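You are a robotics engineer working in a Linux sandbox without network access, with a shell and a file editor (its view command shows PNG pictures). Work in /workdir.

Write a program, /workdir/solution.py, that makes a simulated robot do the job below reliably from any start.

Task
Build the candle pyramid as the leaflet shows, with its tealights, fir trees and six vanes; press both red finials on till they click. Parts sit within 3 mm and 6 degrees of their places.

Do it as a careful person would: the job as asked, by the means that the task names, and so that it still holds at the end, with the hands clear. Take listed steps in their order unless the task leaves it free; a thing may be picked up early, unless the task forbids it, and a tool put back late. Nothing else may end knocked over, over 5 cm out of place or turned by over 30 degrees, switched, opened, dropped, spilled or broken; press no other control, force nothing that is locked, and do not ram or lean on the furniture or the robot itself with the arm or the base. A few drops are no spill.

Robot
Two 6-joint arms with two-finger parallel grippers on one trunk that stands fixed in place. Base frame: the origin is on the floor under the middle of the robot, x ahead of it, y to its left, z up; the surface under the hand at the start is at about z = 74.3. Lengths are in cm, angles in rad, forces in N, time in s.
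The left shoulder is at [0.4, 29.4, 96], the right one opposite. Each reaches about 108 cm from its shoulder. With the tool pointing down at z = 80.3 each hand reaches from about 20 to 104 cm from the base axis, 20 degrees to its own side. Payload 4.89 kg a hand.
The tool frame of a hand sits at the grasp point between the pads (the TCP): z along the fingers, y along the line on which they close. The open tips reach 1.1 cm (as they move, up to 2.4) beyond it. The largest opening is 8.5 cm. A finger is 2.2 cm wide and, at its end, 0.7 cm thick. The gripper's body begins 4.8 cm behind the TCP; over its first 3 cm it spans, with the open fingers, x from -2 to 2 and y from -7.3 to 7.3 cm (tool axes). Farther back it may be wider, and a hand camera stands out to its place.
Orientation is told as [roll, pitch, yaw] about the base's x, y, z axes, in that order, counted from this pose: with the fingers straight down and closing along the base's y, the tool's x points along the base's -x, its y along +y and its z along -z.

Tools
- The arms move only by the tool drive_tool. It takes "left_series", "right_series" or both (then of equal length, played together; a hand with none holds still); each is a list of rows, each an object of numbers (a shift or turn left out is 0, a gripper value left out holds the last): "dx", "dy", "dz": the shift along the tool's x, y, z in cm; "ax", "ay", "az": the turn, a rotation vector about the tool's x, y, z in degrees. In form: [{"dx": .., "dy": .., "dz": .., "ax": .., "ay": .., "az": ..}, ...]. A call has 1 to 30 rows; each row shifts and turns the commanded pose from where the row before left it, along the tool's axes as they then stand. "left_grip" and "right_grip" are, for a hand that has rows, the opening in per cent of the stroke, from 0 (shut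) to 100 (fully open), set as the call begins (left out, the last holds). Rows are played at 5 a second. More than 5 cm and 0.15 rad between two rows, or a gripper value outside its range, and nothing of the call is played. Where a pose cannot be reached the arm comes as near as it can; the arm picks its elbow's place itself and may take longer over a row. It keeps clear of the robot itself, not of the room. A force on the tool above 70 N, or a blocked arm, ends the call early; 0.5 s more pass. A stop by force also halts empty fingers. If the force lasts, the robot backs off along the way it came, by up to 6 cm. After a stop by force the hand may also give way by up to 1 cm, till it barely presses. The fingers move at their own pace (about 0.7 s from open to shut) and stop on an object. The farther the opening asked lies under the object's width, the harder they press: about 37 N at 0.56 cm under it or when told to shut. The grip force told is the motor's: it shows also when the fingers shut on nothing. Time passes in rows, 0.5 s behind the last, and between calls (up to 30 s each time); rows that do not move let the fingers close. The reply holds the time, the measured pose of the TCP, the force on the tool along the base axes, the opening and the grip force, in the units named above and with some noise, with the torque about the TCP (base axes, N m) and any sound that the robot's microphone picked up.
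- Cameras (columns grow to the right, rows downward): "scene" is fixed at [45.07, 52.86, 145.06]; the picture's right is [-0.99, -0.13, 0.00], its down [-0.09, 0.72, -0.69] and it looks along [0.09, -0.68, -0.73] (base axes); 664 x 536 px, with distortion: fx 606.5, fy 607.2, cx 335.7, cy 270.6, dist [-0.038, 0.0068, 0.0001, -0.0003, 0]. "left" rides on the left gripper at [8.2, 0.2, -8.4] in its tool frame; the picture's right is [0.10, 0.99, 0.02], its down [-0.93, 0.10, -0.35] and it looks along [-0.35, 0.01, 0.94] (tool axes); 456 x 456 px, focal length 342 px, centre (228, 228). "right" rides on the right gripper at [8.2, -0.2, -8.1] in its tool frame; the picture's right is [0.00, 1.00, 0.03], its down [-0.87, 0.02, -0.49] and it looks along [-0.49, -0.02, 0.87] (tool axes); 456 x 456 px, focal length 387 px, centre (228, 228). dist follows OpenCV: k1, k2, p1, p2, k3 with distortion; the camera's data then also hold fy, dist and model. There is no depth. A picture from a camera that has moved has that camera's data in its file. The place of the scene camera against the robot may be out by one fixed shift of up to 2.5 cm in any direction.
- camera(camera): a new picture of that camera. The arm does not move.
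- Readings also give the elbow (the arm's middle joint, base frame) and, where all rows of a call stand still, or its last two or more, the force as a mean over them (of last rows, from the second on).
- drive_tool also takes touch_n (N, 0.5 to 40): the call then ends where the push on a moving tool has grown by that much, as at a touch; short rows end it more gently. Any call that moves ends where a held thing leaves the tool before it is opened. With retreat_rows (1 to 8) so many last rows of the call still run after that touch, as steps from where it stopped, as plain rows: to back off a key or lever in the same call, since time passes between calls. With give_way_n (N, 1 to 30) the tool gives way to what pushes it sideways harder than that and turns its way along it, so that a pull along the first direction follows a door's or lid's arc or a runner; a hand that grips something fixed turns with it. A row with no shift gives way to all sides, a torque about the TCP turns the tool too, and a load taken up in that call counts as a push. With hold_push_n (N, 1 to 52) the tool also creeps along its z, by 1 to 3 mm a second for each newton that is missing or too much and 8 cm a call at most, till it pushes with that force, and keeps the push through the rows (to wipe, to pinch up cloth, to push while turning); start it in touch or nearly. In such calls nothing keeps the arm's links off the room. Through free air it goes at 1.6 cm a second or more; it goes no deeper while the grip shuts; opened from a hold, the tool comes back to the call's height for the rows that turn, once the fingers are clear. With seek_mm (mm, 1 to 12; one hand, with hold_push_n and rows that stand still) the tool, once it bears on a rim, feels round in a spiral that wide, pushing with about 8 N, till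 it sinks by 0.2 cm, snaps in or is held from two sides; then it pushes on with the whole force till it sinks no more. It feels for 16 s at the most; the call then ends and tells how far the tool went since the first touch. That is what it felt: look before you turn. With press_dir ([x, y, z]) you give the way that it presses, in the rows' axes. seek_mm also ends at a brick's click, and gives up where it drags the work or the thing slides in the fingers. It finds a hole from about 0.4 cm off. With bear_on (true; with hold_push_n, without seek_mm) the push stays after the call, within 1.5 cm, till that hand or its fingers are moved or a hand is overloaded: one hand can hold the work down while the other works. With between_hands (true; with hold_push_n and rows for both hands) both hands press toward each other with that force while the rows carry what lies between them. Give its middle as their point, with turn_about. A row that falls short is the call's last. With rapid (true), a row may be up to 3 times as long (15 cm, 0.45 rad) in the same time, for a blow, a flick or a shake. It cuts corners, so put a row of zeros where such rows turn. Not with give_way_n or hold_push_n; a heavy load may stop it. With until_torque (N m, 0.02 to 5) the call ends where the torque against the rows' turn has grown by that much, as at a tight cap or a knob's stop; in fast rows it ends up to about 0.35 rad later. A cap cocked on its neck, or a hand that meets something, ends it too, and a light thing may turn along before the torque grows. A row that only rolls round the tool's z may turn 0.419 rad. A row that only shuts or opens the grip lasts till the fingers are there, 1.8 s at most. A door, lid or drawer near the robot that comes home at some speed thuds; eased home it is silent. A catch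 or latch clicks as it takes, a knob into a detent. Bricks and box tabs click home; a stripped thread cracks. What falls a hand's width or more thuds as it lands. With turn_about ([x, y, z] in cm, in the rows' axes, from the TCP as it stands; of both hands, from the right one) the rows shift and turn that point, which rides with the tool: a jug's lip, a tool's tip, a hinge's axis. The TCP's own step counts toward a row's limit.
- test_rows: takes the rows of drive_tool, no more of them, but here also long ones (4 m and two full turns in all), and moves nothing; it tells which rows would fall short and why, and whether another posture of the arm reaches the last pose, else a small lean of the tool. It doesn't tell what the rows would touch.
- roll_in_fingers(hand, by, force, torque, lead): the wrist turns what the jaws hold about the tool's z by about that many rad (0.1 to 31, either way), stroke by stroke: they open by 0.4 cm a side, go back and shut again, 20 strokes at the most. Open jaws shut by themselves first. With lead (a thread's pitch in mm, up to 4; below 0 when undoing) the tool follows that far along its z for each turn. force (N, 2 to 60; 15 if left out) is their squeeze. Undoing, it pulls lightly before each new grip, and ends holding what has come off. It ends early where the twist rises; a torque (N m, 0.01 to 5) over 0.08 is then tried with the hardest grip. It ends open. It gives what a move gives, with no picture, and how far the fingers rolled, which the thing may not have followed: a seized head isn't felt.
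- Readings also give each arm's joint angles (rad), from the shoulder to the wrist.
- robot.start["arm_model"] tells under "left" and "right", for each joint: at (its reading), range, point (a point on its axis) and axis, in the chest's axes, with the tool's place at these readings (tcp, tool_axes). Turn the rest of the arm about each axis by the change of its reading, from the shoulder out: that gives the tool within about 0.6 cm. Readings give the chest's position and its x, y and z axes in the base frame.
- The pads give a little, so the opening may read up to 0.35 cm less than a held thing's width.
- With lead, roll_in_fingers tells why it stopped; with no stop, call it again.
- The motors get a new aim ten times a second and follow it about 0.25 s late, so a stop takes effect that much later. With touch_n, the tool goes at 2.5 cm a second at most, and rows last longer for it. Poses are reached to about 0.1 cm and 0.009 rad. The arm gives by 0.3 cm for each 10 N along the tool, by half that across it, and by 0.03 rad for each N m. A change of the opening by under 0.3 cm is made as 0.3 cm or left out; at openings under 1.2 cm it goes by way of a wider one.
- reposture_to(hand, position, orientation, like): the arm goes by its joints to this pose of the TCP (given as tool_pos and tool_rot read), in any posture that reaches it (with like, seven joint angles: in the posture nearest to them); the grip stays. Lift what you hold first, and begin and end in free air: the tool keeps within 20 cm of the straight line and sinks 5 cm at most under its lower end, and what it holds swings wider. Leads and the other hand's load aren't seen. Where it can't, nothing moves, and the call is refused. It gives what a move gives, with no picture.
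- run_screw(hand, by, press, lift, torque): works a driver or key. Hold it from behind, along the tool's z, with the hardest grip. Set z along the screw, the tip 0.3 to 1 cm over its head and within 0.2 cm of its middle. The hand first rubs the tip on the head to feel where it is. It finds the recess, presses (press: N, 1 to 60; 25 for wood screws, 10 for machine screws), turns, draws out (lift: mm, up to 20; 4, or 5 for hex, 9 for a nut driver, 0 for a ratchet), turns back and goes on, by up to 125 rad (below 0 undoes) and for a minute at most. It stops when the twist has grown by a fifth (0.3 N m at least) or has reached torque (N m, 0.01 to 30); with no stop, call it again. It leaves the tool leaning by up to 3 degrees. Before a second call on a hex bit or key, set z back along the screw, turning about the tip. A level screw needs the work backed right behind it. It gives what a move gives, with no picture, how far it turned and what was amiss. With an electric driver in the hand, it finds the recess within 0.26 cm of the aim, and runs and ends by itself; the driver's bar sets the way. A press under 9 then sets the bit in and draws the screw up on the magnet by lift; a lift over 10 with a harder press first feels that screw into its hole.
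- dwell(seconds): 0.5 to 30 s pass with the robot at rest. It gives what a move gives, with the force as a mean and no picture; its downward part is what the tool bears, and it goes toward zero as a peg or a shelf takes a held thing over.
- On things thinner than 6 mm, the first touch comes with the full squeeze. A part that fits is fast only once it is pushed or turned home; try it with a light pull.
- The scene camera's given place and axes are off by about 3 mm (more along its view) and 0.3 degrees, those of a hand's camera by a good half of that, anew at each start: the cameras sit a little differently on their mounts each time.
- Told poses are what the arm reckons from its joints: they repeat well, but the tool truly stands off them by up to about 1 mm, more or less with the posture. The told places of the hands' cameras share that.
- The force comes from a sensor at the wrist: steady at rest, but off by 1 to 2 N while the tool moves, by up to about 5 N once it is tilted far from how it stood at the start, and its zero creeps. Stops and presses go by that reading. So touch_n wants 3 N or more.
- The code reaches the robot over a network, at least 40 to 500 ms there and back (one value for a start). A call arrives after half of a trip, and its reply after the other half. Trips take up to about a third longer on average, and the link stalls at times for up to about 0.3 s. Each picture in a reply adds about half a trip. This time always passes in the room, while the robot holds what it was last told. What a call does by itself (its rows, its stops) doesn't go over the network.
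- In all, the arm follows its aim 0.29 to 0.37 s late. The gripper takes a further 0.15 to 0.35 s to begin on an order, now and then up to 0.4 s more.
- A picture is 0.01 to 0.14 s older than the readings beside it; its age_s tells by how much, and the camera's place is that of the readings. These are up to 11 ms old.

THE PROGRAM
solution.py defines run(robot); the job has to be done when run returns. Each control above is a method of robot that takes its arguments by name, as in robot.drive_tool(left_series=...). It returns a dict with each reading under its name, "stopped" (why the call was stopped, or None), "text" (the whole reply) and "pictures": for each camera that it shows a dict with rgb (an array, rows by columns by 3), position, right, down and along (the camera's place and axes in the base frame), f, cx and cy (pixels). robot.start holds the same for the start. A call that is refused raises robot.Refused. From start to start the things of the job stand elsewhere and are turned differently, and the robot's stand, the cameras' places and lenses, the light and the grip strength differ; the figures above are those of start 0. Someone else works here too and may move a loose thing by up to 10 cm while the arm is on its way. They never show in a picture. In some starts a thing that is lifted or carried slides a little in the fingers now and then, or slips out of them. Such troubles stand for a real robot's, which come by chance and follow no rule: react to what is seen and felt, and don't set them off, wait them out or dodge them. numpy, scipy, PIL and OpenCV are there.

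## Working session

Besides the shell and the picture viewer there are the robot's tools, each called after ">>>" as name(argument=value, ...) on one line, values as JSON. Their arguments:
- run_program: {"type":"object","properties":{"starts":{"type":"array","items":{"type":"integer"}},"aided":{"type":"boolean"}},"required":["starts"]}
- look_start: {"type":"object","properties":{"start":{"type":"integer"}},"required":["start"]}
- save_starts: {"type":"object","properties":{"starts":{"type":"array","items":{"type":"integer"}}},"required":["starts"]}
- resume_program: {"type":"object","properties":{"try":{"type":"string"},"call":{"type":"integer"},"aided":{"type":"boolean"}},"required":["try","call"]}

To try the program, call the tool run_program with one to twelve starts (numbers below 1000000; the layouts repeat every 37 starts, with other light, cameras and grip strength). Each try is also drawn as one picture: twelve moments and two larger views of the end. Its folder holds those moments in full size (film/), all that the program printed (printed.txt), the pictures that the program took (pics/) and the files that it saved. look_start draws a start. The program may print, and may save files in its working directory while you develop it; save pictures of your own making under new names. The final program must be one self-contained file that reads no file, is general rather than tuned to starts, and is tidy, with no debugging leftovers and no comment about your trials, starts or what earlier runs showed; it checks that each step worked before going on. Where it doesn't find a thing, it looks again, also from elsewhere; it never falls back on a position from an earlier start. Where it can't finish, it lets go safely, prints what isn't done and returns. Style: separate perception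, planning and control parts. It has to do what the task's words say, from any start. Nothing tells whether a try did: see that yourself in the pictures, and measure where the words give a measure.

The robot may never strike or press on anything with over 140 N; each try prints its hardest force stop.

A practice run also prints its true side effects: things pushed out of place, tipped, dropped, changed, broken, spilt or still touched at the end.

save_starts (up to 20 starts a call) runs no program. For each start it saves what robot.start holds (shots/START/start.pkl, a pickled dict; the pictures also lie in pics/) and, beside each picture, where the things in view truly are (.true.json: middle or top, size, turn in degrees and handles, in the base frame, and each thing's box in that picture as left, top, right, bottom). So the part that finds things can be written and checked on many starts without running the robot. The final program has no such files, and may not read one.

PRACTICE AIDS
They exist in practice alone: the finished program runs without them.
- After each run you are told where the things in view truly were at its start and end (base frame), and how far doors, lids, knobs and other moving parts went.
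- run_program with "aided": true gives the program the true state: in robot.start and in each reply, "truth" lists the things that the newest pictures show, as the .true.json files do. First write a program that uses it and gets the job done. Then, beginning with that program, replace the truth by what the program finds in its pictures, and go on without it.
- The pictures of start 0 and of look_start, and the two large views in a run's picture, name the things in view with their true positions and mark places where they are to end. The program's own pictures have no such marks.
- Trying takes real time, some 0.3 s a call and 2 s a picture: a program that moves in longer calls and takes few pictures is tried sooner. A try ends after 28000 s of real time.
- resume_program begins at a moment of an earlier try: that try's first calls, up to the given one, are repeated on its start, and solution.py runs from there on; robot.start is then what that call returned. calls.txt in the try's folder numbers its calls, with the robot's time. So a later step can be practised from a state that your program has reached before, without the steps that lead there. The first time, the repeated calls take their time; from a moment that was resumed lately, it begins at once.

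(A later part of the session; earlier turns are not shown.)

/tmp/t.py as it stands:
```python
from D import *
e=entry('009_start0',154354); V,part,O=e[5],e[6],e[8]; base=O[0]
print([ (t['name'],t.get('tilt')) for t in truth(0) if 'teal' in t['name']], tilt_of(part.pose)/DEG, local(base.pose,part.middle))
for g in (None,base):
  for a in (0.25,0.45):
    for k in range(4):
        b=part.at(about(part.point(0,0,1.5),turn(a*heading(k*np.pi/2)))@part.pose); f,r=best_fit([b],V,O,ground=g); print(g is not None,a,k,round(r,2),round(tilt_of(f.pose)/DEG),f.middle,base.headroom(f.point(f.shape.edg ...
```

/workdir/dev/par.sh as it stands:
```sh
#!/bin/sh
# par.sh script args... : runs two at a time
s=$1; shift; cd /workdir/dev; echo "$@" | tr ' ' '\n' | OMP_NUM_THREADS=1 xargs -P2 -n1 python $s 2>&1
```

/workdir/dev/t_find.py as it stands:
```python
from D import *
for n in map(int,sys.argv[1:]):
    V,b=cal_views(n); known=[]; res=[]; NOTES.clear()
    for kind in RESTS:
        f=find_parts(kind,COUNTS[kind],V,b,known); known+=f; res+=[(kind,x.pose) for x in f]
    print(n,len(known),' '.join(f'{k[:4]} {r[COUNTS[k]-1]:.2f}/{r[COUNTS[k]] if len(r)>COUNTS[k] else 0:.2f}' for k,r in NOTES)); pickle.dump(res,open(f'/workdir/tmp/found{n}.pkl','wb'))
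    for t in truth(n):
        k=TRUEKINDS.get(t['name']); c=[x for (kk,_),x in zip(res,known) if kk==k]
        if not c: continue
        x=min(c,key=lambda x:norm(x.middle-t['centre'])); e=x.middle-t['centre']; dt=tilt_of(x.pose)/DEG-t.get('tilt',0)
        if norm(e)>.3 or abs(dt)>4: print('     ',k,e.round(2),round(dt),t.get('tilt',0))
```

```bash
cd /workdir && wc -l src/*.py && cat src/40_find.py
```

```text
    16 src/00_head.py
   382 src/10_geometry.py
   174 src/20_models.py
   284 src/30_fit.py
    47 src/35_calibrate.py
   270 src/40_find.py
    63 src/42_track.py
   112 src/45_scene.py
   148 src/50_kinematics.py
   171 src/55_routes.py
   340 src/60_grasps.py
    87 src/65_matings.py
   206 src/70_control.py
   458 src/80_job.py
  2758 total


def covered(view, bodies):
    """The pixels that the bodies take up."""
    mask = np.zeros(view.rgb.shape[:2], np.uint8)
    for body in bodies:
        for hull in body.shape.hulls:
            points = local(view.pose, apply(body.parent(view), body.point(hull)))
            if points[:, 2].max() > 2.5:
                pixels = points[:, :2] / np.maximum(points[:, 2:], 0.5) * view.focal + view.centre
                cv2.fillConvexPoly(mask, cv2.convexHull(np.round(8 * pixels).astype(np.int32)), 1, shift=3)
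    return mask


def peaks(score, count):
    """The flat indices of the highest local maxima."""
    found = np.flatnonzero((score == ndimage.maximum_filter(score, 7)) & (score > 0.08))
    return found[np.argsort(-score.flat[found])[:count]]


class Evidence:
    """Paint that no known thing explains: per view, and averaged on level grids over the board."""

    STEP = 0.4

    def __init__(self, views, base, known, area):
        self.views, self.base, self.cache = views, base, {}
        self.corner = np.array([area[0], area[2], 0.0])
        self.cells = int((area[1] - area[0]) / self.STEP), int((area[3] - area[2]) / self.STEP)
        x, y = np.meshgrid(*((self.corner[k] + self.STEP * np.arange(self.cells[k])) / base.scale for k in (0, 1)))
        self.ground = np.dstack([x, y, ground_height(x, y)])
        holders = [Body(shape, base.pose, base.scale) for shape in BOARD[1:]]
        grown = lambda view, bodies: cv2.dilate(covered(view, bodies), np.ones((3, 3))).astype(np.float32)
        self.open = [1 - grown(view, [*known, *view.fingers]) for view in views]
        self.alike = [{WOOD: grown(view, holders), BROWN: grown(view, [base])} for view in views]
        self.off_board = [1 - covered(view, [Body(BOARD[0], base.pose, base.scale)]) for view in views]

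    def gain(self, k, paint):
        """How much each pixel of a view speaks for the paint, and how much it counts."""
        if (k, paint) not in self.cache:
            view = self.views[k]
            alike = np.maximum(self.alike[k].get(paint, 0), self.off_board[k] * view.paint(TABLE))
            weight = self.open[k] * (1 - 0.8 * alike * view.paint(paint))
            self.cache[k, paint] = np.dstack([view.paint(paint) * (1 - alike) * weight, weight]).astype(np.float32)
        return self.cache[k, paint]

    def level(self, paint, layer):
        if ("level", paint, layer) not in self.cache:
            total = 0
            for k, view in enumerate(self.views):
                plane = inverse(view.pose) @ self.base.pose @ shift(self.corner + layer * self.STEP * EZ)
                lens = np.array([[view.focal[0], 0, view.centre[0]], [0, view.focal[1], view.centre[1]], EZ])
                warp = lens @ (plane[:3, [0, 1, 3]] * [self.STEP, self.STEP, 1])
                total = total + cv2.warpPerspective(self.gain(k, paint), warp, self.cells,
                                                    flags=cv2.INTER_LINEAR | cv2.WARP_INVERSE_MAP)
            self.cache["level", paint, layer] = np.pad(total[..., 0] / (total[..., 1] + 0.4), 40)
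        return self.cache["level", paint, layer]

    def sweep(self, probes, rotations, count):
        """The best places for a set of probes (x, y, z, paint, weight) in any of the rotations."""
        width, height = self.cells
        best, choice, poses = np.zeros((height, width), np.float32), np.zeros((height, width), int), []
        for rotation, floor in itertools.product(rotations, (TABLE_Z, -2.35, MAT_Z, -1.2, -0.55, 0.1, 0.85, 1.6)):
            points, paints, weights, lowest = probes(rotation)
            poses.append(shift(0, 0, self.base.scale * (floor - lowest)) @ rotation)
            cells = np.round(self.base.scale * (points + (floor - lowest) * EZ) / self.STEP).astype(int)
            score = np.float32(-0.06 * abs(self.ground[..., 2] - floor))
            for (x, y, layer), paint, weight in zip(cells + [40, 40, 0], paints, weights):
                cv2.scaleAdd(self.level(paint, layer)[y:y + height, x:x + width], weight, score, score)
            choice[score > best] = len(poses) - 1
            best = np.maximum(best, score)
        places = self.base.scale * self.ground.reshape(-1, 3) * [1, 1, 0]
        return [self.base.pose @ shift(places[k]) @ poses[choice.flat[k]] for k in peaks(best, count)]

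    def rims(self, anchors, rims):
        """For each guess, how clearly wood ends between the inner and the outer points of its rim.

        rims(eye, rows) gives those points (2 x guesses x points x 3) for the guesses in view.
        """
        total, count = np.zeros((2, len(anchors)))
        for k, view in enumerate(self.views):
            rows = view.shows(view.project(anchors))
            if rows.any():
                pixels = view.project(rims(view.eye, rows))
                colour, gain = sample(view.channels, pixels), sample(self.gain(k, WOOD), pixels)[..., 0]
                contrast, weight = norm(colour[0] - colour[1]), view.shows(pixels[0]) * sample(self.open[k], pixels[0])
                edge = sample(view.paint(WOOD), pixels[0]) * contrast / (contrast + 15)
                total[rows] += (weight * (edge + 0.3 * (gain[0] - gain[1]))).mean(1)
                count[rows] += weight.mean(1)
        return total / (count + 0.5)


def probes_of(shape):
    """Probes about a shape's middle: inside it they look for its paint, beside it for none."""
    skin = shape.skin[shape.skin[:, 6] < FELT]

    def probes(rotation):
        points, normals = apply(rotation, skin[:, :3] - shape.middle), apply(rotation, skin[:, 3:6])
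        core = np.flatnonzero(normals[:, 2] > -0.3)
        beside = points + 0.8 * unit((normals + 0.05 * points) * [1, 1, 0])
        halo = np.flatnonzero(shape.distance(local(rotation, beside) + shape.middle) > 0.5)
        core, halo = (rows[np.unique((np.arange(n) * 0.618 % 1 * len(rows)).astype(int))]
                      for rows, n in ((core, 40), (halo, 30)))
        return (np.vstack([points[core] - 0.25 * normals[core], beside[halo]]),
                skin[np.r_[core, halo], 6].astype(int),
                np.r_[np.full(len(core), 1 / len(core)), np.full(len(halo), -0.8 / len(halo))],
                apply(rotation, shape.skin[:, :3] - shape.middle)[:, 2].min())

    return probes


def tipped(degrees, step, rolls=(0,)):
    return [turn(EZ * yaw * DEG) @ turn(EY * degrees * DEG) @ turn(EX * roll * DEG)
            for roll in rolls for yaw in range(0, 360, step)]


# The ways in which each kind of part can rest, the usual ones first.
RESTS = {"crossbar": [tipped(0, 4)[:45], tipped(6, 5, (-45, 0, 45, 90))], "hub": [[np.eye(4)], tipped(140, 30)],
         "turntable": [[np.eye(4)], tipped(21, 30) + tipped(102, 12)], "post": [[np.eye(4)], tipped(90, 6)[:30]],
         "tealight": [[np.eye(4)]], "tree": [[np.eye(4)] + tipped(95, 20)],
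         "finial": [[np.eye(4)] + tipped(90, 20)], "vane": [[np.eye(4)]]}
RED_LUMP = Shape([Lathe([(0, 0), (0.7, 0), (0.7, 1.2), (0, 1.2)], RED)])
HOLES = {"turntable": (TREE_HOLES, 120), "hub": ([apply(pose, x * EX) for pose in SLOTS for x in (-0.25, 0.25)], 60)}
WHOLE_TABLE = (-58, 58, -31, 22)
VANE_FLIP = about(BLADE[:3, 3], turn(EX * np.pi))


def blade_guesses(evidence, block, count=4):
    """Likely poses of a vane whose red block is at the given place, from the blade's outline."""
    x, side = np.tile(np.linspace(1.5, 6, 7), 2), np.repeat([1, -1], 7)
    rim = np.vstack([np.c_[x, side * blade_half_width(x), 0 * x], [(6.85, 1.3, 0), (7.3, 0, 0), (6.85, -1.3, 0)]])
    out = unit(np.vstack([np.c_[0 * x - 0.24, side, 0 * x], [(1, 0.6, 0), EX, (1, -0.6, 0)]]))
    angles = lattice(range(0, 360, 4), range(-30, 25, 6), range(-90, 90, 15))
    axes = evidence.base.pose[:3, :3] @ Rotation.from_euler("ZYX", angles, degrees=True).as_matrix()
    points = block + evidence.base.scale * np.array([[rim - 0.4 * out], [rim + 0.4 * out]]) @ axes.transpose(0, 2, 1)
    above = evidence.base.headroom(points[0]).min(1) > -0.4
    axes, points = axes[above], points[:, above]
    score = evidence.rims(np.tile(block, (len(axes), 1)), lambda eye, rows: points)
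    guesses = []
    for _ in range(count):
        best = axes[score.argmax()]
        guesses.append(frame(block, best[:, 1], best[:, 2]) @ inverse(BLADE))
        score[(axes[:, :, 0] @ best[:, 0] > 0.975) & (abs(axes[:, :, 2] @ best[:, 2]) > 0.9)] = -np.inf
    return guesses


def standing_posts(evidence, count):
    """Likely poses of upright posts, from their two flanks."""
    feet = evidence.base.point(evidence.ground.reshape(-1, 3))
    heights = np.linspace(2, 13, 7)[:, None] * EZ

    def flank(radii):
        return evidence.rims(feet, lambda eye, rows: np.array(
            [(feet[rows] + r * unit(cross(eye - feet[rows], EZ)))[:, None] + heights for r in radii]))

    score = np.minimum(flank((0.5, 1.25)), flank((-0.5, -1.25)))
    return [upright(feet[k]) for k in peaks(score.reshape(evidence.ground.shape[:2]), count)]


def spun_onto_holes(body, views, others):
    """The body turned about its axis, as little as need be, so that its holes lie on dark spots."""
    holes, period = HOLES[body.kind]
    angles = np.linspace(-0.5, 0.5, 61) * period * DEG
    poses = np.array([body.pose @ turn(EZ * angle) for angle in angles])
    darkness = -0.01 * abs(angles)
    for view in views:
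        points = apply(body.parent(view), carried(poses, body.scale * np.array(holes))).reshape(-1, 3)
        pixels = view.project(points)
        seen = view.shows(pixels)
        for other in [body, *others, *view.fingers]:
            seen[seen] = ~other.hides(points[seen], view, -0.02 if other is body else 0.3)
        if seen.any():
            light = sample(cv2.GaussianBlur(view.channels[..., 0], (0, 0), 1), pixels)
            darkness += (seen * np.maximum(0.85 - light / np.median(light[seen]), 0)).reshape(len(poses), -1).sum(1)
    return body.at(poses[darkness.argmax()])


def variants(body):
    """The poses that look much like this one."""
    kind = body.kind
    if kind == "vane":
        return [body, body.at(body.pose @ VANE_FLIP)]
    if body.holder:
        return [body]
    if kind == "tealight":
        leans = [turn(0.25 * heading(k * np.pi / 2)) for k in range(4)]
        return [body] + [body.at(about(body.point(0, 0, 1.5), lean) @ body.pose) for lean in leans]
    if kind in ("finial", "tree", "post") and tilt_of(body.pose) > 1:
        return [body, body.at(about(body.middle, turn(EZ * np.pi)) @ body.pose)]
    return [body]


def paint_share(body, views, others):
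    """How much of the body's visible surface shows its paint, and how much of it is visible."""
    skin = body.shape.skin[body.shape.skin[:, 6] < FELT]
    skin = skin[::len(skin) // 250 + 1]
    total, weight = 0, 0.5
    for view in views:
        pose = body.parent(view) @ body.pose
        points = apply(pose, body.scale * skin[:, :3])
        facing, pixels = dot(unit(view.eye - points), skin[:, 3:6] @ pose[:3, :3].T), view.project(points)
        seen = (facing > 0.3) & view.shows(pixels)
        seen[seen] = ~body.hides(points[seen], view, -0.02)
        for other in [*others, *view.fingers]:
            seen[seen] = ~other.hides(points[seen], view)
        for paint in np.unique(skin[seen, 6]).astype(int):
            rows = seen & (skin[:, 6] == paint)
            total += facing[rows] @ np.minimum(1.6 * sample(view.paint(paint), pixels[rows]), 1)
            weight += facing[rows].sum()
    return total / weight, 4 * weight / len(skin)


def resting_play(body):
    """How far a rough guess of a resting part may be out. What stands upright stands plumb."""
    if body.kind != "vane" and tilt_of(body.pose) < 0.06:
        return spread((0.6, 0.6, 0.3), (0.7, 0.7, 10))
    return spread(0.6, 15)


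def best_fit(guesses, views, others, play=resting_play, ground=None, close=False):
    """The guess that fits the views best, and how well it does, from 0 to about 0.7."""
    first = guesses[0]
    middle = lambda view: apply(first.parent(view), first.middle)
    views = sorted((view for view in views if view.shows(view.project(middle(view)), -40)),
                   key=lambda view: norm(view.eye - middle(view)))[:5]
    if not views:
        return first, 0.0
    others = [other for other in others if any(other.near_line(first, view) for view in views)]

    def fitted(guess, *stages):
        fit = Fit([(guess, play(guess))], views, others, ground=ground).run(*stages)
        return fit, fit.support() * paint_share(fit.bodies[0], views, others)[0]

    coarse = [(8, 6), (5, 4, 3)] if close else [(4, 3)]
    trials = [fitted(guess, *coarse, (2, 1.5, 1.2)) for guess in guesses]
    fit = trials[np.argmax([rating * (1 if k else 1.1) for k, (_, rating) in enumerate(trials)])][0]
    if first.kind in HOLES:
        fit = fitted(spun_onto_holes(fit.bodies[0], views, others), (2, 1.5))[0]
    body = fit.run((1.5, 1), (1, 1)).bodies[0]
    return body, fit.support() * paint_share(body, views, others)[0]


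def seeds(kind, evidence, rotations, count):
    """For each likely place of a part, the poses that it may have there."""
    shape = SHAPES[kind]
    if kind == "vane":
        return [blade_guesses(evidence, pose[:3, 3]) for pose in evidence.sweep(probes_of(RED_LUMP), rotations, count)]
    if kind == "post" and len(rotations) == 1:
        return [[pose] for pose in standing_posts(evidence, count)]
    return [[pose @ shift(-evidence.base.scale * shape.middle)]
            for pose in evidence.sweep(probes_of(shape), rotations, count)]


def find_parts(kind, count, views, base, known, area=WHOLE_TABLE):
    """Up to count parts of one kind, apart from the known things."""
    shape, found = SHAPES[kind], []
    evidence = Evidence(views, base, known, area)
    fixed = [base] + [Body(each, base.pose, base.scale) for each in BOARD[1:]]
    for rotations in RESTS[kind]:
        rated = [best_fit([each for pose in poses for each in variants(Body(shape, pose, base.scale))],
                          views, known + fixed, ground=base) for poses in seeds(kind, evidence, rotations, count + 3)]
        NOTE(kind, np.sort([r for _, r in rated])[::-1].round(2))
        for body, rating in sorted(rated, key=lambda pair: -pair[1]):
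            points = body.point(shape.skin[:, :3])
            if (rating > 0.2 and len(found) < count
                    and all((other.distance(points) < 0.1).mean() < 0.15 for other in known + found)):
                found.append(body)
        if len(found) == count:
            break
    return found
```

```bash
cd /workdir && cat src/45_scene.py src/80_job.py
```

```text
@dataclass(eq=False)
class Seat:
    """The place of one part on the body that carries it."""
    kind: str
    carrier: Body
    offset: np.ndarray
    part: Body = None

    @property
    def pose(self):
        pose = self.carrier.pose @ self.offset
        pose[:3, 3] = self.carrier.point(self.offset[:3, 3])
        return pose

    @property
    def depth(self):
        return JOINTS[self.kind][2] * self.carrier.scale

    def perches(self):
        """The part as it would sit here, and as it might be stuck on the way."""
        turns = range(0, 180, 12) if self.kind == "crossbar" else [0]
        heights = [0, self.depth / 2, self.depth] + [-3.4] * (self.kind == "crossbar")
        return [self.part.at(self.pose @ upright(height * EZ, angle * DEG)) for height in heights for angle in turns]

    @property
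    def is_met(self):
        """Whether its part sits as it should. A rotor may stand at any turn, and a vane has play in its slot."""
        pose, part = self.pose, self.part
        if self.kind in RIDERS.values():
            there, here = (local(self.carrier.pose, each[:3, 3]) * [1, 1, 0] for each in (pose, part.pose))
            pose = self.carrier.pose @ turn_onto(there, here) @ inverse(self.carrier.pose) @ pose
        change = inverse(aligned(self.kind, part.pose, pose)) @ part.pose
        NOTE("placed", self.kind, change[:3, 3], turn_vector(change) / DEG)
        play = 1.5 if self.kind == "vane" else 1.0
        return norm(change[:3, 3]) < 0.3 * play and norm(turn_vector(change)) < 6 * DEG * play


class Scene:
    """Where everything is believed to be."""

    def __init__(self, base):
        self.base, self.loose, self.lost, self.seats, self.unseen = base, [], [], [], []
        self.add_seats(base)

    def add_seats(self, carrier):
        self.seats += [Seat(kind, carrier, offset) for kind, (on, offsets, _) in JOINTS.items()
                       if on == carrier.kind for offset in offsets]

    def fill(self, seat, part):
        seat.part = part
        self.add_seats(part)

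    def empty(self, seat):
        for above in [each for each in self.seats if each.carrier is seat.part]:
            self.empty(above)
            self.seats.remove(above)
        seat.part = None

    def lose(self, part):
        self.loose.remove(part)
        self.lost.append(part)

    def free_seats(self, kind):
        return [seat for seat in self.seats if seat.kind == kind and not seat.part]

    def lying(self, kind):
        return [part for part in self.loose if part.kind == kind]

    def built(self, kind=None):
        return [seat.part for seat in self.seats if seat.part and kind in (None, seat.kind)]

    def riders(self, carrier):
        """The body and all that is built on it."""
        above = [seat.part for seat in self.seats if seat.carrier is carrier and seat.part]
        return [carrier] + [rider for part in above for rider in self.riders(part)]

    def move(self, body, pose):
        change = pose @ inverse(body.pose)
        for rider in self.riders(body):
            rider.pose = change @ rider.pose

    def move_board(self, pose):
        for part in self.loose:
            if ground_height(*local(self.base.pose, part.middle)[:2] / self.base.scale) > TABLE_Z:
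                part.pose = pose @ inverse(self.base.pose) @ part.pose
        self.move(self.base, pose)

    def on_board(self, shapes):
        return [Body(shape, self.base.pose, self.base.scale) for shape in shapes]

    def things(self, *without):
        """All that can hide something."""
        return [body for body in [self.base, *self.on_board(BOARD[1:]), *self.loose, *self.built()]
                if body not in without]

    def furniture(self):
        return self.on_board([BOARD[0], *KEEP_OUT]) + [Body(TRUNK, np.eye(4))]

    def obstacles(self, *without):
        return self.things(*without) + self.furniture() + self.on_board(self.unseen)

    def fall_cost(self, points):
        """How bad it would be to drop a part from each point: least from low down and far from the table's edge."""
        x, y, z = np.moveaxis(local(self.base.pose, points), -1, 0)
        scatter = 3 + 0.25 * np.maximum(z, 0)
        return 0.08 * z + 16 * np.exp(-np.maximum(y - TABLE_EDGE, 0) / scatter) + 1.0 * (np.hypot(x, y) < 12)

    def area_round(self, point, reach):
        x, y, _ = local(self.base.pose, point)
        return x - reach, x + reach, max(y - reach, WHOLE_TABLE[2]), min(y + reach, WHOLE_TABLE[3])


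# ============================================================================ the job

# Views of each hand's half of the board: target, distance, direction to the camera (x counts
# outward), and the wrist's spin where the calibration needs a certain one.
OVERVIEW = [((30, -7), 46, (0, -0.1, 1), 0), ((28, -10), 42, (0.45, -0.5, 1), 0), ((30, -8), 44, (-0.6, -0.5, 1), 0),
            ((8, -12), 42, (0, -0.15, 1), 0), ((0, -3), 38, (-0.45, 0, 1), 90), ((0, 0), 25, (0, -1, 1), 0),
            ((0, -3), 36, (0.2, 0.1, 1), -90)]
WATCH_ELEVATION = {"crossbar": 20, "finial": 20, "hub": 8, "vane": 40}
NUDGES = 0.1 * np.array([0 * EX, 0 * EX, EX, -EX, EY, -EY])
PATIENCE = 9


class Builder:
    """Builds the pyramid part by part, looking before and after each step."""

    def __init__(self, robot):
        self.rig, self.shunned, self.tries_with_grip = Rig(robot), [], 0

    @property
    def scene(self):
        return self.rig.scene

    @property
    def holder(self):
        return next((hand for hand in self.rig.hands if hand.load), None)

    def build(self):
        self.persist(self.survey)
        for _ in range(3):
            for kind in JOINTS:
                while self.scene.free_seats(kind):
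                    NOTE("state", self)
                    self.persist(self.install, kind)
                if kind == "finial":
                    self.persist(self.secure_finials)
            self.persist(self.audit)
            if not self.undone():
                return
        raise Setback("the pyramid does not pass its last check")

    def undone(self):
        built = [part.kind for part in self.scene.built()] if self.scene else []
        jobs = [f"{count - built.count(kind)} x {kind}" for kind, count in COUNTS.items() if built.count(kind) < count]
        return jobs + ["the click of a finial"] * (self.rig.snaps < built.count("finial"))

    def stand_down(self):
        """Lays down what is held and takes the hands clear."""
        if self.holder:
            self.set_down(self.holder)
        self.rig.untangle()

    def persist(self, step, *arguments):
        """Tries a step until it works, each time with what the last try has shown."""
        self.shunned = []
        trouble = None
        for _ in range(PATIENCE):
            try:
                if isinstance(trouble, NoWay):
                    self.rig.untangle()
                if isinstance(trouble, LostSight):
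                    self.find_pyramid()
                return step(*arguments)
            except Setback as setback:
                print(f"Setback: {setback}.")
                trouble = setback
        raise trouble

    def install(self, kind):
        if self.holder and self.tries_with_grip >= 3:
            self.set_down(self.holder)
        if not self.holder:
            self.search()
            self.take_up(kind)
        if kind == "vane" and not held_by_end(self.holder.load):
            self.hand_over(self.holder)
        plan = plan_seat(self.holder, self.scene, self.shunned)
        for _ in range(4):
            if plan and plan.turn:
                self.turn_rotor(plan.seat.carrier, plan.turn)
                plan = plan_seat(self.holder, self.scene, self.shunned)
        if plan is None or plan.turn:
            self.set_down(self.holder)
            raise Setback(f"the {kind} needs another grip")
        self.put_in(self.holder, plan.seat, plan.tool)

    # ------------------------------------------------------------------------ looking

    def overview(self, hand):
        board, outward = self.scene.base.pose, np.array([-hand.kinematics.mirror[1], 1, 1])
        views = [self.rig.look(hand, apply(board, outward * [*target, 0]), distance,
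                               toward(board[:3, :3] @ (outward * direction), spin * DEG, 3 if spin else 0.5))
                 for target, distance, direction, spin in OVERVIEW]
        self.rig.park(hand)
        return views

    def survey(self):
        """Finds the base plate, calibrates the cameras on it and finds the parts."""
        rig = self.rig
        pictures = dict(rig.robot.start["pictures"])
        for hand in rig.hands:
            rig.rise(hand, hand.rest[2, 3])
        if rig.scene:
            for hand in rig.hands:
                rig.park(hand)
            pictures = {name: rig.robot.camera(camera=name)["pictures"][name] for name in pictures}
        rig.scene = Scene(Body(BASE, rough_base([View(p, told_pose(p), name) for name, p in pictures.items()])))
        rig.scene.unseen = UNSURVEYED
        rig.park(rig.hands[1])
        views = [view for hand in rig.hands for view in self.overview(hand)]
        fit = calibrate(views)
        NOTE("calibrated", fit.support(), views)
        if fit.support() < 0.35:
            raise Setback("the base plate is not clearly seen")
        for view, pose in [(view, fit.camera(k)) for k, view in enumerate(views)]:
            view.pose, rig.palettes[view.camera] = pose, view.palette
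        for hand in rig.hands:
            hand.correction = hand.correction @ fit.mount(hand.side)
        rig.scene = Scene(fit.bodies[0])
        self.collect(views, WHOLE_TABLE)

    def missing(self):
        known = [part.kind for part in self.scene.loose + self.scene.built()]
        return {kind: COUNTS[kind] - known.count(kind) for kind in RESTS if known.count(kind) < COUNTS[kind]}

    def collect(self, views, area):
        scene = self.scene
        for kind, count in self.missing().items():
            scene.loose += find_parts(kind, count, views, scene.base, scene.loose + scene.built(), area)
        NOTE("collected", self.missing(), views, scene)

    def search(self):
        """Looks for parts that were lost sight of, round where they were."""
        rig, scene = self.rig, self.scene
        if len(scene.lost) > 2:
            self.find_pyramid()
        while scene.lost:
            part = scene.lost.pop()
            if part.kind not in self.missing():
                continue
            area, top = scene.area_round(part.middle, 15), local(scene.base.pose, part.point(part.shape.bounds[1]))[2]
            for hand in rig.hands:
                rig.rise(hand, scene.base.pose[2, 3] + top + 8)
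            scene.unseen = [Shape([box(*area, TABLE_Z, min(top, 2 * part.shape.radius))], spacing=5.0)]
            hand = rig.nearest(part.middle)
            target = np.r_[part.middle[:2], scene.base.pose[2, 3] - 1]
            try:
                views = self.look_down(hand, target)
            finally:
                scene.unseen = []
            self.collect(views, area)

    def comb(self, kind):
        """Looks over the whole table for a part of a kind, and then more closely, patch by patch."""
        rig, scene = self.rig, self.scene
        self.collect([view for hand in rig.hands for view in self.overview(hand)], WHOLE_TABLE)
        for target in scene.base.point(lattice((0, -22, -44, 22, 44), (-17, 9), [MAT_Z])):
            if not scene.lying(kind):
                self.collect(self.look_down(rig.nearest(target), target), scene.area_round(target, 16))

    def find_pyramid(self):
        """Finds the base plate again, in case the board has been shifted with all that is on it."""
        rig, scene = self.rig, self.scene
        for hand in rig.hands:
            rig.rise(hand, hand.pose[2, 3] + 4)
        if self.holder:
            rig.park(self.holder)
        views = self.look_down(next(hand for hand in rig.hands if not hand.load), scene.base.middle)
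        rough = scene.base.at(rough_base(views, [scene.base.pose[2, 3]]))
        fit = max((Fit([(guess, spread((1, 1, 0.05), (0.05, 0.05, 4)))], views, jitter=ARM_PLAY)
                   .run((7, 5, 4), (3, 2, 1.5), (1.5, 1)) for guess in (scene.base, rough)), key=Fit.support)
        NOTE("pyramid", fit.support(), apart(fit.bodies[0].pose, scene.base.pose), views)
        if fit.support() > 0.25:
            scene.move_board(fit.bodies[0].pose)

    def look_down(self, hand, target):
        return [self.rig.look(hand, target, 38, toward(direction))
                for direction in ((-0.4, 0.5, 1), (0.1, 0, 1), (-0.4, -0.5, 1))]

    def check_loose(self, view):
        """Notices parts that someone has moved."""
        gone = [part for part in self.scene.loose if is_gone(part, view, self.scene.things(part))]
        NOTE("checked", [part.kind for part in gone], view, self.scene)
        for part in gone:
            self.scene.lose(part)
        if gone:
            raise Setback(f"a {gone[0].kind} is no longer where it was")

    def inspect(self, hand, part):
        """Takes a close look at a loose part."""
        others = self.scene.things(part)
        points = np.array([part.middle, part.point(0, 0, part.shape.middle[2])]) + 0.4 * EZ
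        views = self.rig.look_round(hand, points, 50, others)
        found, rating = best_fit(variants(part), views, others, ground=self.scene.base, close=True)
        NOTE("inspected", part.kind, rating, apart(found.pose, part.pose), tilt_of(found.pose) / DEG, views, part, found, others)
        if rating < 0.15:
            self.scene.lose(part)
            raise Setback(f"a {part.kind} is not where it was")
        part.pose = found.pose

    def refit(self, views, *bodies):
        """Brings the poses of a part and of its carrier up to date; returns their ratings."""
        scene, loads = self.scene, [hand.load for hand in self.rig.hands if hand.load]
        rotors = {body: scene.built(RIDERS[body.kind]) for body in bodies if body.kind in RIDERS}
        for rotor, riders in rotors.items():
            if riders:
                scene.move(rotor, rotor.pose @ turn(EZ * spin_of(rotor, riders, views, scene.things() + loads)))
        others = [body for body in scene.things() + loads if body not in bodies]
        guesses = [best_fit(slid(body), views, scene.things(), close_play, close=True)[0]
                   if body.holder and len(views) > 1 else body for body in bodies]
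        fits = fit_together(guesses, views, others, [rotor for rotor in rotors if not rotors[rotor]])
        NOTE("refit", [(b.kind, r, local(b.pose, f.pose[:3, 3]), turn_vector(inverse(b.pose) @ f.pose) / DEG) for b, (f, r) in zip(bodies, fits)], views, bodies, fits, others)
        for body, (found, rating) in reversed(list(zip(bodies, fits))):
            if rating > 0.15:
                scene.move(body, found.pose)
        return [rating for _, rating in fits]

    def is_seated(self, seat, views):
        """Whether the seat's part sits right. In doubt it looks closely; a part that doesn't is struck off."""
        rig, scene, part = self.rig, self.scene, seat.part
        if self.refit(views, part, seat.carrier)[0] > 0.15 and seat.is_met:
            return True
        hand = rig.nearest(part.middle)
        top = seat.perches()[0].point(0, 0, 0.8 * part.shape.bounds[1][2])
        views = rig.look_round(hand, top[None], 30, scene.things(part), count=3)
        self.refit(views, seat.carrier)
        guesses = [guess for perch in seat.perches() for guess in variants(perch)] + [part]
        found, rating = best_fit(guesses, views, scene.things(part), lambda _: spread(0.4, 8), close=True)
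        NOTE("inspected", part.kind, rating, apart(found.pose, part.pose), tilt_of(found.pose) / DEG, views, part, found, scene.things(part))
        part.pose = found.pose
        if rating > 0.15 and seat.is_met:
            return True
        scene.empty(seat)
        (scene.loose if rating > 0.2 else scene.lost).append(part)
        return False

    def audit(self):
        """Looks the whole pyramid over from both sides."""
        rig, scene, views = self.rig, self.scene, []
        rig.untangle()
        for hand in rig.hands:
            for wanted in hand.kinematics.mirror * [(-0.9, 0.3, 0.45), (0.1, 0.9, 0.7)]:
                views.append(rig.look(hand, scene.base.point(0, 0, 10), 32, toward(wanted)))
            rig.park(hand)
        for seat in list(scene.seats):
            if seat.part and not self.is_seated(seat, views):
                print(f"A {seat.kind} has left its place.")

    # ------------------------------------------------------------------------ handling

    def close_on(self, hand, tool, grasp, gently=False):
        """Feels its way to the tool pose and grips; lets go again if nothing of that width is there."""
        rig = self.rig
        blocked = rig.slide(hand, tool @ shift(0, 0, -0.6), 0.5, 4) or rig.slide(hand, tool, 0.2, 4)
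        if not blocked or apart(hand.pose, tool) < 0.3:
            if gently:
                rig.grip_gently(hand, grasp.width)
            else:
                rig.set_fingers(hand, grasp.width - 0.8)
            NOTE("gripped", blocked, grasp.width, hand.opening, hand.squeeze, hand.force)
            if hand.grips and abs(hand.opening - grasp.width) < 0.45:
                return
            rig.set_fingers(hand, max(grasp.opening, hand.opening + 0.6))
        rig.back_off(hand)
        raise Setback("the fingers met something" if blocked else "the grip missed")

    def choose(self, parts, kind):
        """The best pickup of one of the parts. If all are hemmed in, it pushes one into the open for the next try."""
        try:
            return plan_pickup(parts, kind, self.rig.hands, self.scene, self.shunned)
        except Hemmed:
            self.shove(parts[0])
            raise

    def shove(self, part):
        rig = self.rig
        self.inspect(rig.nearest(part.middle), part)
        hand, start, end = plan_shove(part, rig.hands, self.scene, self.shunned)
        NOTE("shove", part.kind, hand.side, part.middle, start[:3, 3], start[:3, 2], (end - start)[:3, 3])
        self.shunned.append(start)
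        rig.go(hand, start @ shift(0, 0, -APPROACH), 0)
        self.scene.lose(part)
        if not rig.slide(hand, start, 0.4, 4) or apart(hand.pose, start) < 0.5:
            rig.slide(hand, shift((end - start)[:3, 3]) @ hand.aim, 0.4, 4)
        rig.back_off(hand)

    def take_up(self, kind):
        rig, scene = self.rig, self.scene
        if not scene.lying(kind):
            self.comb(kind)
        plan = self.choose(scene.lying(kind), kind)
        self.inspect(plan.hand, plan.part)
        plan = self.choose([plan.part], kind)
        hand, part = plan.hand, plan.part
        NOTE("pickup", kind, hand.side, plan.cost, plan.grasp.width, angle_between(plan.tool[:3, 2], -EZ) / DEG, plan.tool[:3, 3])
        rig.go(hand, plan.tool @ shift(0, 0, -APPROACH), plan.grasp.opening)
        self.check_loose(rig.view(hand))
        self.shunned.append(plan.tool)
        self.close_on(hand, plan.tool, plan.grasp, gently=kind == "tealight")
        scene.loose.remove(part)
        hand.load, self.tries_with_grip = Body(part.shape, plan.grasp.held, part.scale, hand.side), 0
        rig.slide(hand, shift(0, 0, max(4, lift_of(kind))) @ hand.aim, 0.7)
        self.check_load(hand)

    def check_load(self, hand):
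        """Makes sure that the hand has its part, and sees how it lies in the fingers."""
        if not self.rig.holds(hand):
            part = self.release(hand)
            self.scene.lost.append(part)
            raise Slipped(f"the {part.kind} is not in the fingers")
        self.refit([self.rig.view(hand)], hand.load)

    def release(self, hand):
        part = hand.unload()
        self.rig.set_fingers(hand, max(hand.opening + 0.9, 1.25))
        return part

    def set_down(self, hand):
        tool = plan_set_down(hand, self.rig.hands, self.scene)
        self.rig.go(hand, shift(0, 0, 3) @ tool)
        self.rig.slide(hand, shift(0, 0, -0.5) @ tool, 0.2, 4)
        self.scene.lost.append(self.release(hand))
        self.rig.back_off(hand)

    def hand_over(self, giver):
        """Passes a vane to the other hand, which takes it by the end of its blade."""
        rig, taker, vane = self.rig, self.rig.partner(giver), giver.load
        self.tries_with_grip += 1
        rig.go(giver, plan_handover(giver, taker, self.scene, self.shunned)[0])
        views = [rig.view(giver)]
        views += rig.look_round(taker, apply(giver.pose, vane.point(np.array([[0, 0, 0.4], [6, 0, 1]]))), 20, [], views)
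        if self.refit(views, vane)[0] < 0.15:
            raise Setback("the vane is not clearly seen")
        give, grasp = plan_handover(giver, taker, self.scene, self.shunned)
        self.shunned.append(give)
        rig.go(giver, give)
        if not rig.travel(taker, give @ vane.pose @ grasp.tool @ shift(0, 0, -APPROACH), grasp.opening):
            rig.untangle()
            rig.go(giver, give)
            rig.go(taker, give @ vane.pose @ grasp.tool @ shift(0, 0, -APPROACH), grasp.opening)
        self.refit(views[1:] + [rig.view(giver), rig.view(taker)], vane)
        self.close_on(taker, giver.pose @ vane.pose @ grasp.tool, grasp)
        taker.load, self.tries_with_grip = Body(vane.shape, grasp.held, vane.scale, taker.side), 0
        self.release(giver)
        rig.back_off(giver)
        self.check_load(taker)

    def turn_rotor(self, rotor, angle):
        """Turns the turntable or the hub with the free hand."""
        rig, hand = self.rig, self.rig.partner(self.holder)
        rig.park(self.holder)
        grasp, tools = plan_turning(hand, rotor, angle, self.scene)
        NOTE("turning", rotor.kind, angle / DEG, len(tools))
        rig.go(hand, tools[0] @ shift(0, 0, -APPROACH), grasp.opening)
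        self.close_on(hand, tools[0], grasp)
        try:
            rig.drive(hand, tools[1:])
        finally:
            self.scene.move(rotor, hand.aim @ inverse(tools[0]) @ rotor.pose)
            rig.set_fingers(hand, grasp.width + 0.45)
            rig.back_off(hand)
        self.refit([rig.view(hand)], rotor)

    def watch(self, hand, mating, count=2):
        """Views of a mating by the hand that holds the part and by the other one."""
        rig, views = self.rig, [self.rig.view(hand)]
        screens = self.scene.things(mating.target) + [hand.fingers()]
        elevation = WATCH_ELEVATION.get(mating.seat.kind, 32)
        return views + rig.look_round(rig.partner(hand), mating.points(hand), elevation, screens, views, count)

    def engage(self, hand, mating):
        """Lines the nose up over the mouth by sight and feels it in."""
        rig, scene = self.rig, self.scene
        for nudge in NUDGES:
            rig.slide(hand, mating.tool(hand, mating.standoff, scene), 0.5, 4)
            held, target = self.refit(self.watch(hand, mating), hand.load, mating.target)
            if held < 0.15:
                self.check_load(hand)
            elif target < 0.15:
                raise LostSight(f"the place of the {hand.load.kind} is not seen")
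            hover, nose = mating.tool(hand, mating.standoff, scene), hand.load.point(mating.nose)
            miss = norm(apply(hover, nose) - apply(hand.pose, nose))
            if held < 0.15 or miss > 1 or apart(hand.pose, hover) > 1.5:
                raise Setback(f"the {hand.load.kind} is not over its place")
            if miss > 0.5:
                continue
            if (rig.centre(hand, shift(nudge) @ mating.tool(hand, 0.35, scene), nose)
                    and self.feel_in(hand, mating.axis, mating.height(hand) + mating.depth)):
                return
            rig.slide(hand, shift((mating.standoff - mating.height(hand)) * mating.axis) @ hand.aim)
        raise Setback(f"the {hand.load.kind} does not go in")

    def feel_in(self, hand, axis, distance):
        """Sinks gently by a distance, for as long as the part gives way; says if it got there."""
        start, goal = hand.pose, shift(-(distance + 0.1) * axis) @ hand.aim
        left = distance
        while True:
            touched = self.rig.slide(hand, goal, 0.13, 4)
            before, left = left, distance - dot((start - hand.pose)[:3, 3], axis)
            NOTE("felt", touched, distance, left, hand.force)
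            if not touched or left < 0.12 or before - left < 0.1:
                return left < 0.25

    def lower_in(self, hand, seat):
        rig, scene, snaps = self.rig, self.scene, self.rig.snaps
        for mating in plan_matings(hand, seat, scene):
            self.engage(hand, mating)
        if seat.kind == "crossbar":
            mating.slant = 0
            rig.slide(hand, mating.tool(hand, 0.5 - seat.depth, scene), 0.15, 8)
            self.feel_in(hand, mating.axis, mating.height(hand) + seat.depth)
        if seat.kind == "finial" and rig.snaps == snaps:
            rig.press(hand, -mating.axis)

    def put_in(self, hand, seat, tool):
        rig, scene, above = self.rig, self.scene, shift(0, 0, lift_of(seat.kind)) @ tool
        self.shunned.append(tool)
        rig.go(hand, above)
        self.tries_with_grip += 1
        try:
            self.lower_in(hand, seat)
            part = self.release(hand)
        except Slipped:
            part = scene.lost.pop()
            rig.set_fingers(hand, hand.opening + 1.7)
        except Setback:
            rig.rise(hand, above[2, 3])
            raise
        scene.fill(seat, part)
        rig.back_off(hand)
        if not self.is_seated(seat, [rig.view(each) for each in rig.hands]):
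            raise Setback(f"the {seat.kind} does not sit in its place")

    def secure_finials(self):
        """Presses the finials from above until each has been heard to click."""
        rig, finials = self.rig, self.scene.built("finial")
        for finial in sorted(finials, key=lambda part: -part.middle[2]):
            if rig.snaps < len(finials):
                plan = plan_pressing(finial, rig.hands, self.scene)
                rig.go(plan.hand, plan.tool @ shift(0, 0, -APPROACH), plan.grasp.opening)
                self.close_on(plan.hand, plan.tool, plan.grasp)
                rig.press(plan.hand, -EZ)
                rig.set_fingers(plan.hand, plan.grasp.opening)
                rig.back_off(plan.hand)


def run(robot):
    builder = Builder(robot)
    try:
        builder.build()
        print("The pyramid is built.")
    except Setback as setback:
        print(f"Stopped: {setback}. Not done: {', '.join(builder.undone()) or 'the last check'}.")
    try:
        builder.persist(builder.stand_down)
    except Setback as setback:
        print(f"The hands could not be cleared: {setback}.")
```

```bash
cd /workdir/dev && (time ./par.sh t_find.py 8 12 14 17 24 25 30 6 7 9) 2>&1 | tail -60; cat t.py; grep -n "KEEP_OUT" ../src/*.py
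```

```text
12 20 cros 0.75/0.23 hub 0.69/0.15 turn 0.70/0.05 post 0.35/0.07 teal 0.48/0.12 tree 0.41/0.03 fini 0.24/0.21 vane 0.31/0.11
8 20 cros 0.64/0.14 hub 0.59/0.12 turn 0.65/0.09 post 0.40/0.16 teal 0.42/0.09 tree 0.42/0.04 fini 0.51/0.30 vane 0.38/0.10
14 20 cros 0.67/0.28 hub 0.59/0.10 turn 0.62/0.04 post 0.45/0.10 teal 0.36/0.10 tree 0.40/0.02 fini 0.61/0.24 vane 0.45/0.07
17 20 cros 0.66/0.36 hub 0.64/0.14 turn 0.61/0.08 post 0.35/0.11 teal 0.49/0.05 tree 0.38/0.03 fini 0.35/0.18 vane 0.24/0.06
      vane [ 0.01  0.3  -0.26] -22 72
24 20 cros 0.69/0.14 hub 0.61/0.12 turn 0.67/0.08 post 0.40/0.14 teal 0.43/0.10 tree 0.41/0.04 fini 0.61/0.28 vane 0.52/0.16
25 20 cros 0.68/0.38 hub 0.66/0.16 turn 0.64/0.12 post 0.35/0.08 teal 0.37/0.12 tree 0.42/0.04 fini 0.61/0.17 vane 0.51/0.08
Traceback (most recent call last):
  File "/workdir/dev/t_find.py", line 3, in <module>
    V,b=cal_views(n); known=[]; res=[]; NOTES.clear()
        ~~~~~~~~~^^^
  File "/workdir/dev/D.py", line 35, in cal_views
    V=[v for v in load_views(n) if v.tag!='rest']; P,s,C,M=pickle.load(open(f'/workdir/tmp/cal{n}.pkl','rb'))
                  ~~~~~~~~~~^^^
  File "/workdir/dev/D.py", line 9, in load_views
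    d=pickle.load(open(f'/workdir/data/sv/{n}.pkl','rb')); out=[]
                  ~~~~^^^^^^^^^^^^^^^^^^^^^^^^^^^^^^^^^^
FileNotFoundError: [Errno 2] No such file or directory: '/workdir/data/sv/6.pkl'
Traceback (most recent call last):
  File "/workdir/dev/t_find.py", line 3, in <module>
    V,b=cal_views(n); known=[]; res=[]; NOTES.clear()
        ~~~~~~~~~^^^
  File "/workdir/dev/D.py", line 35, in cal_views
    V=[v for v in load_views(n) if v.tag!='rest']; P,s,C,M=pickle.load(open(f'/workdir/tmp/cal{n}.pkl','rb'))
                  ~~~~~~~~~~^^^
  File "/workdir/dev/D.py", line 9, in load_views
    d=pickle.load(open(f'/workdir/data/sv/{n}.pkl','rb')); out=[]
                  ~~~~^^^^^^^^^^^^^^^^^^^^^^^^^^^^^^^^^^
FileNotFoundError: [Errno 2] No such file or directory: '/workdir/data/sv/7.pkl'
Traceback (most recent call last):
  File "/workdir/dev/t_find.py", line 3, in <module>
    V,b=cal_views(n); known=[]; res=[]; NOTES.clear()
        ~~~~~~~~~^^^
  File "/workdir/dev/D.py", line 35, in cal_views
    V=[v for v in load_views(n) if v.tag!='rest']; P,s,C,M=pickle.load(open(f'/workdir/tmp/cal{n}.pkl','rb'))
                  ~~~~~~~~~~^^^
  File "/workdir/dev/D.py", line 9, in load_views
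    d=pickle.load(open(f'/workdir/data/sv/{n}.pkl','rb')); out=[]
                  ~~~~^^^^^^^^^^^^^^^^^^^^^^^^^^^^^^^^^^
FileNotFoundError: [Errno 2] No such file or directory: '/workdir/data/sv/9.pkl'
30 20 cros 0.70/0.45 hub 0.63/0.15 turn 0.65/0.08 post 0.52/0.09 teal 0.51/0.14 tree 0.45/0.04 fini 0.66/0.25 vane 0.46/0.19

real	0m36.345s
user	1m2.495s
sys	0m1.652s
from D import *
T=[]
for F,m,kind in (('030_start2',[57.9,-30,77.5],'crossbar'),('030_start19',[53.3,-6.3,79.9],'crossbar')):
    C=lines(F,'collected'); t0=int(lines(F,'PRINT Setback: DROP')[-1][1].split()[2]); C=[c for c in C if int(c[1].split()[2])>t0]; m=np.array(m)
    H=entry(F,lines(F,'state')[-1][0])[1].rig.hands
    for c,area in zip(C,(0,1)):
        e=entry(F,c[0]); V,sc=e[2],e[3]; sc.loose=[p for p in sc.loose if p.kind!=kind]; t=time.time(); NOTES.clear()
        f=find_parts(kind,1,V,sc.base,sc.loose+sc.built(),WHOLE_TABLE if area else sc.area_round(sc.base.point(4,0,0),15))
        print(F,NOTES,[(p.middle-m,round(tilt_of(p.pose)/DEG)) for p in f],round(time.time()-t))
        if f and not area:
            sc.loose+=f
            try: print(plan_pickup(f,kind,H,sc).cost)
            except Hemmed: h,s,e=plan_shove(f[0],H,sc,[]); print('shove',local(f[0].pose,apply(s,2.4*EZ)),(e-s)[:3,3]@f[0].pose[:3,:3])
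../src/20_models.py:132:BOARD, KEEP_OUT = board_shapes(), keep_out_shapes()
../src/45_scene.py:99:        return self.on_board([BOARD[0], *KEEP_OUT]) + [Body(TRUNK, np.eye(4))]
```

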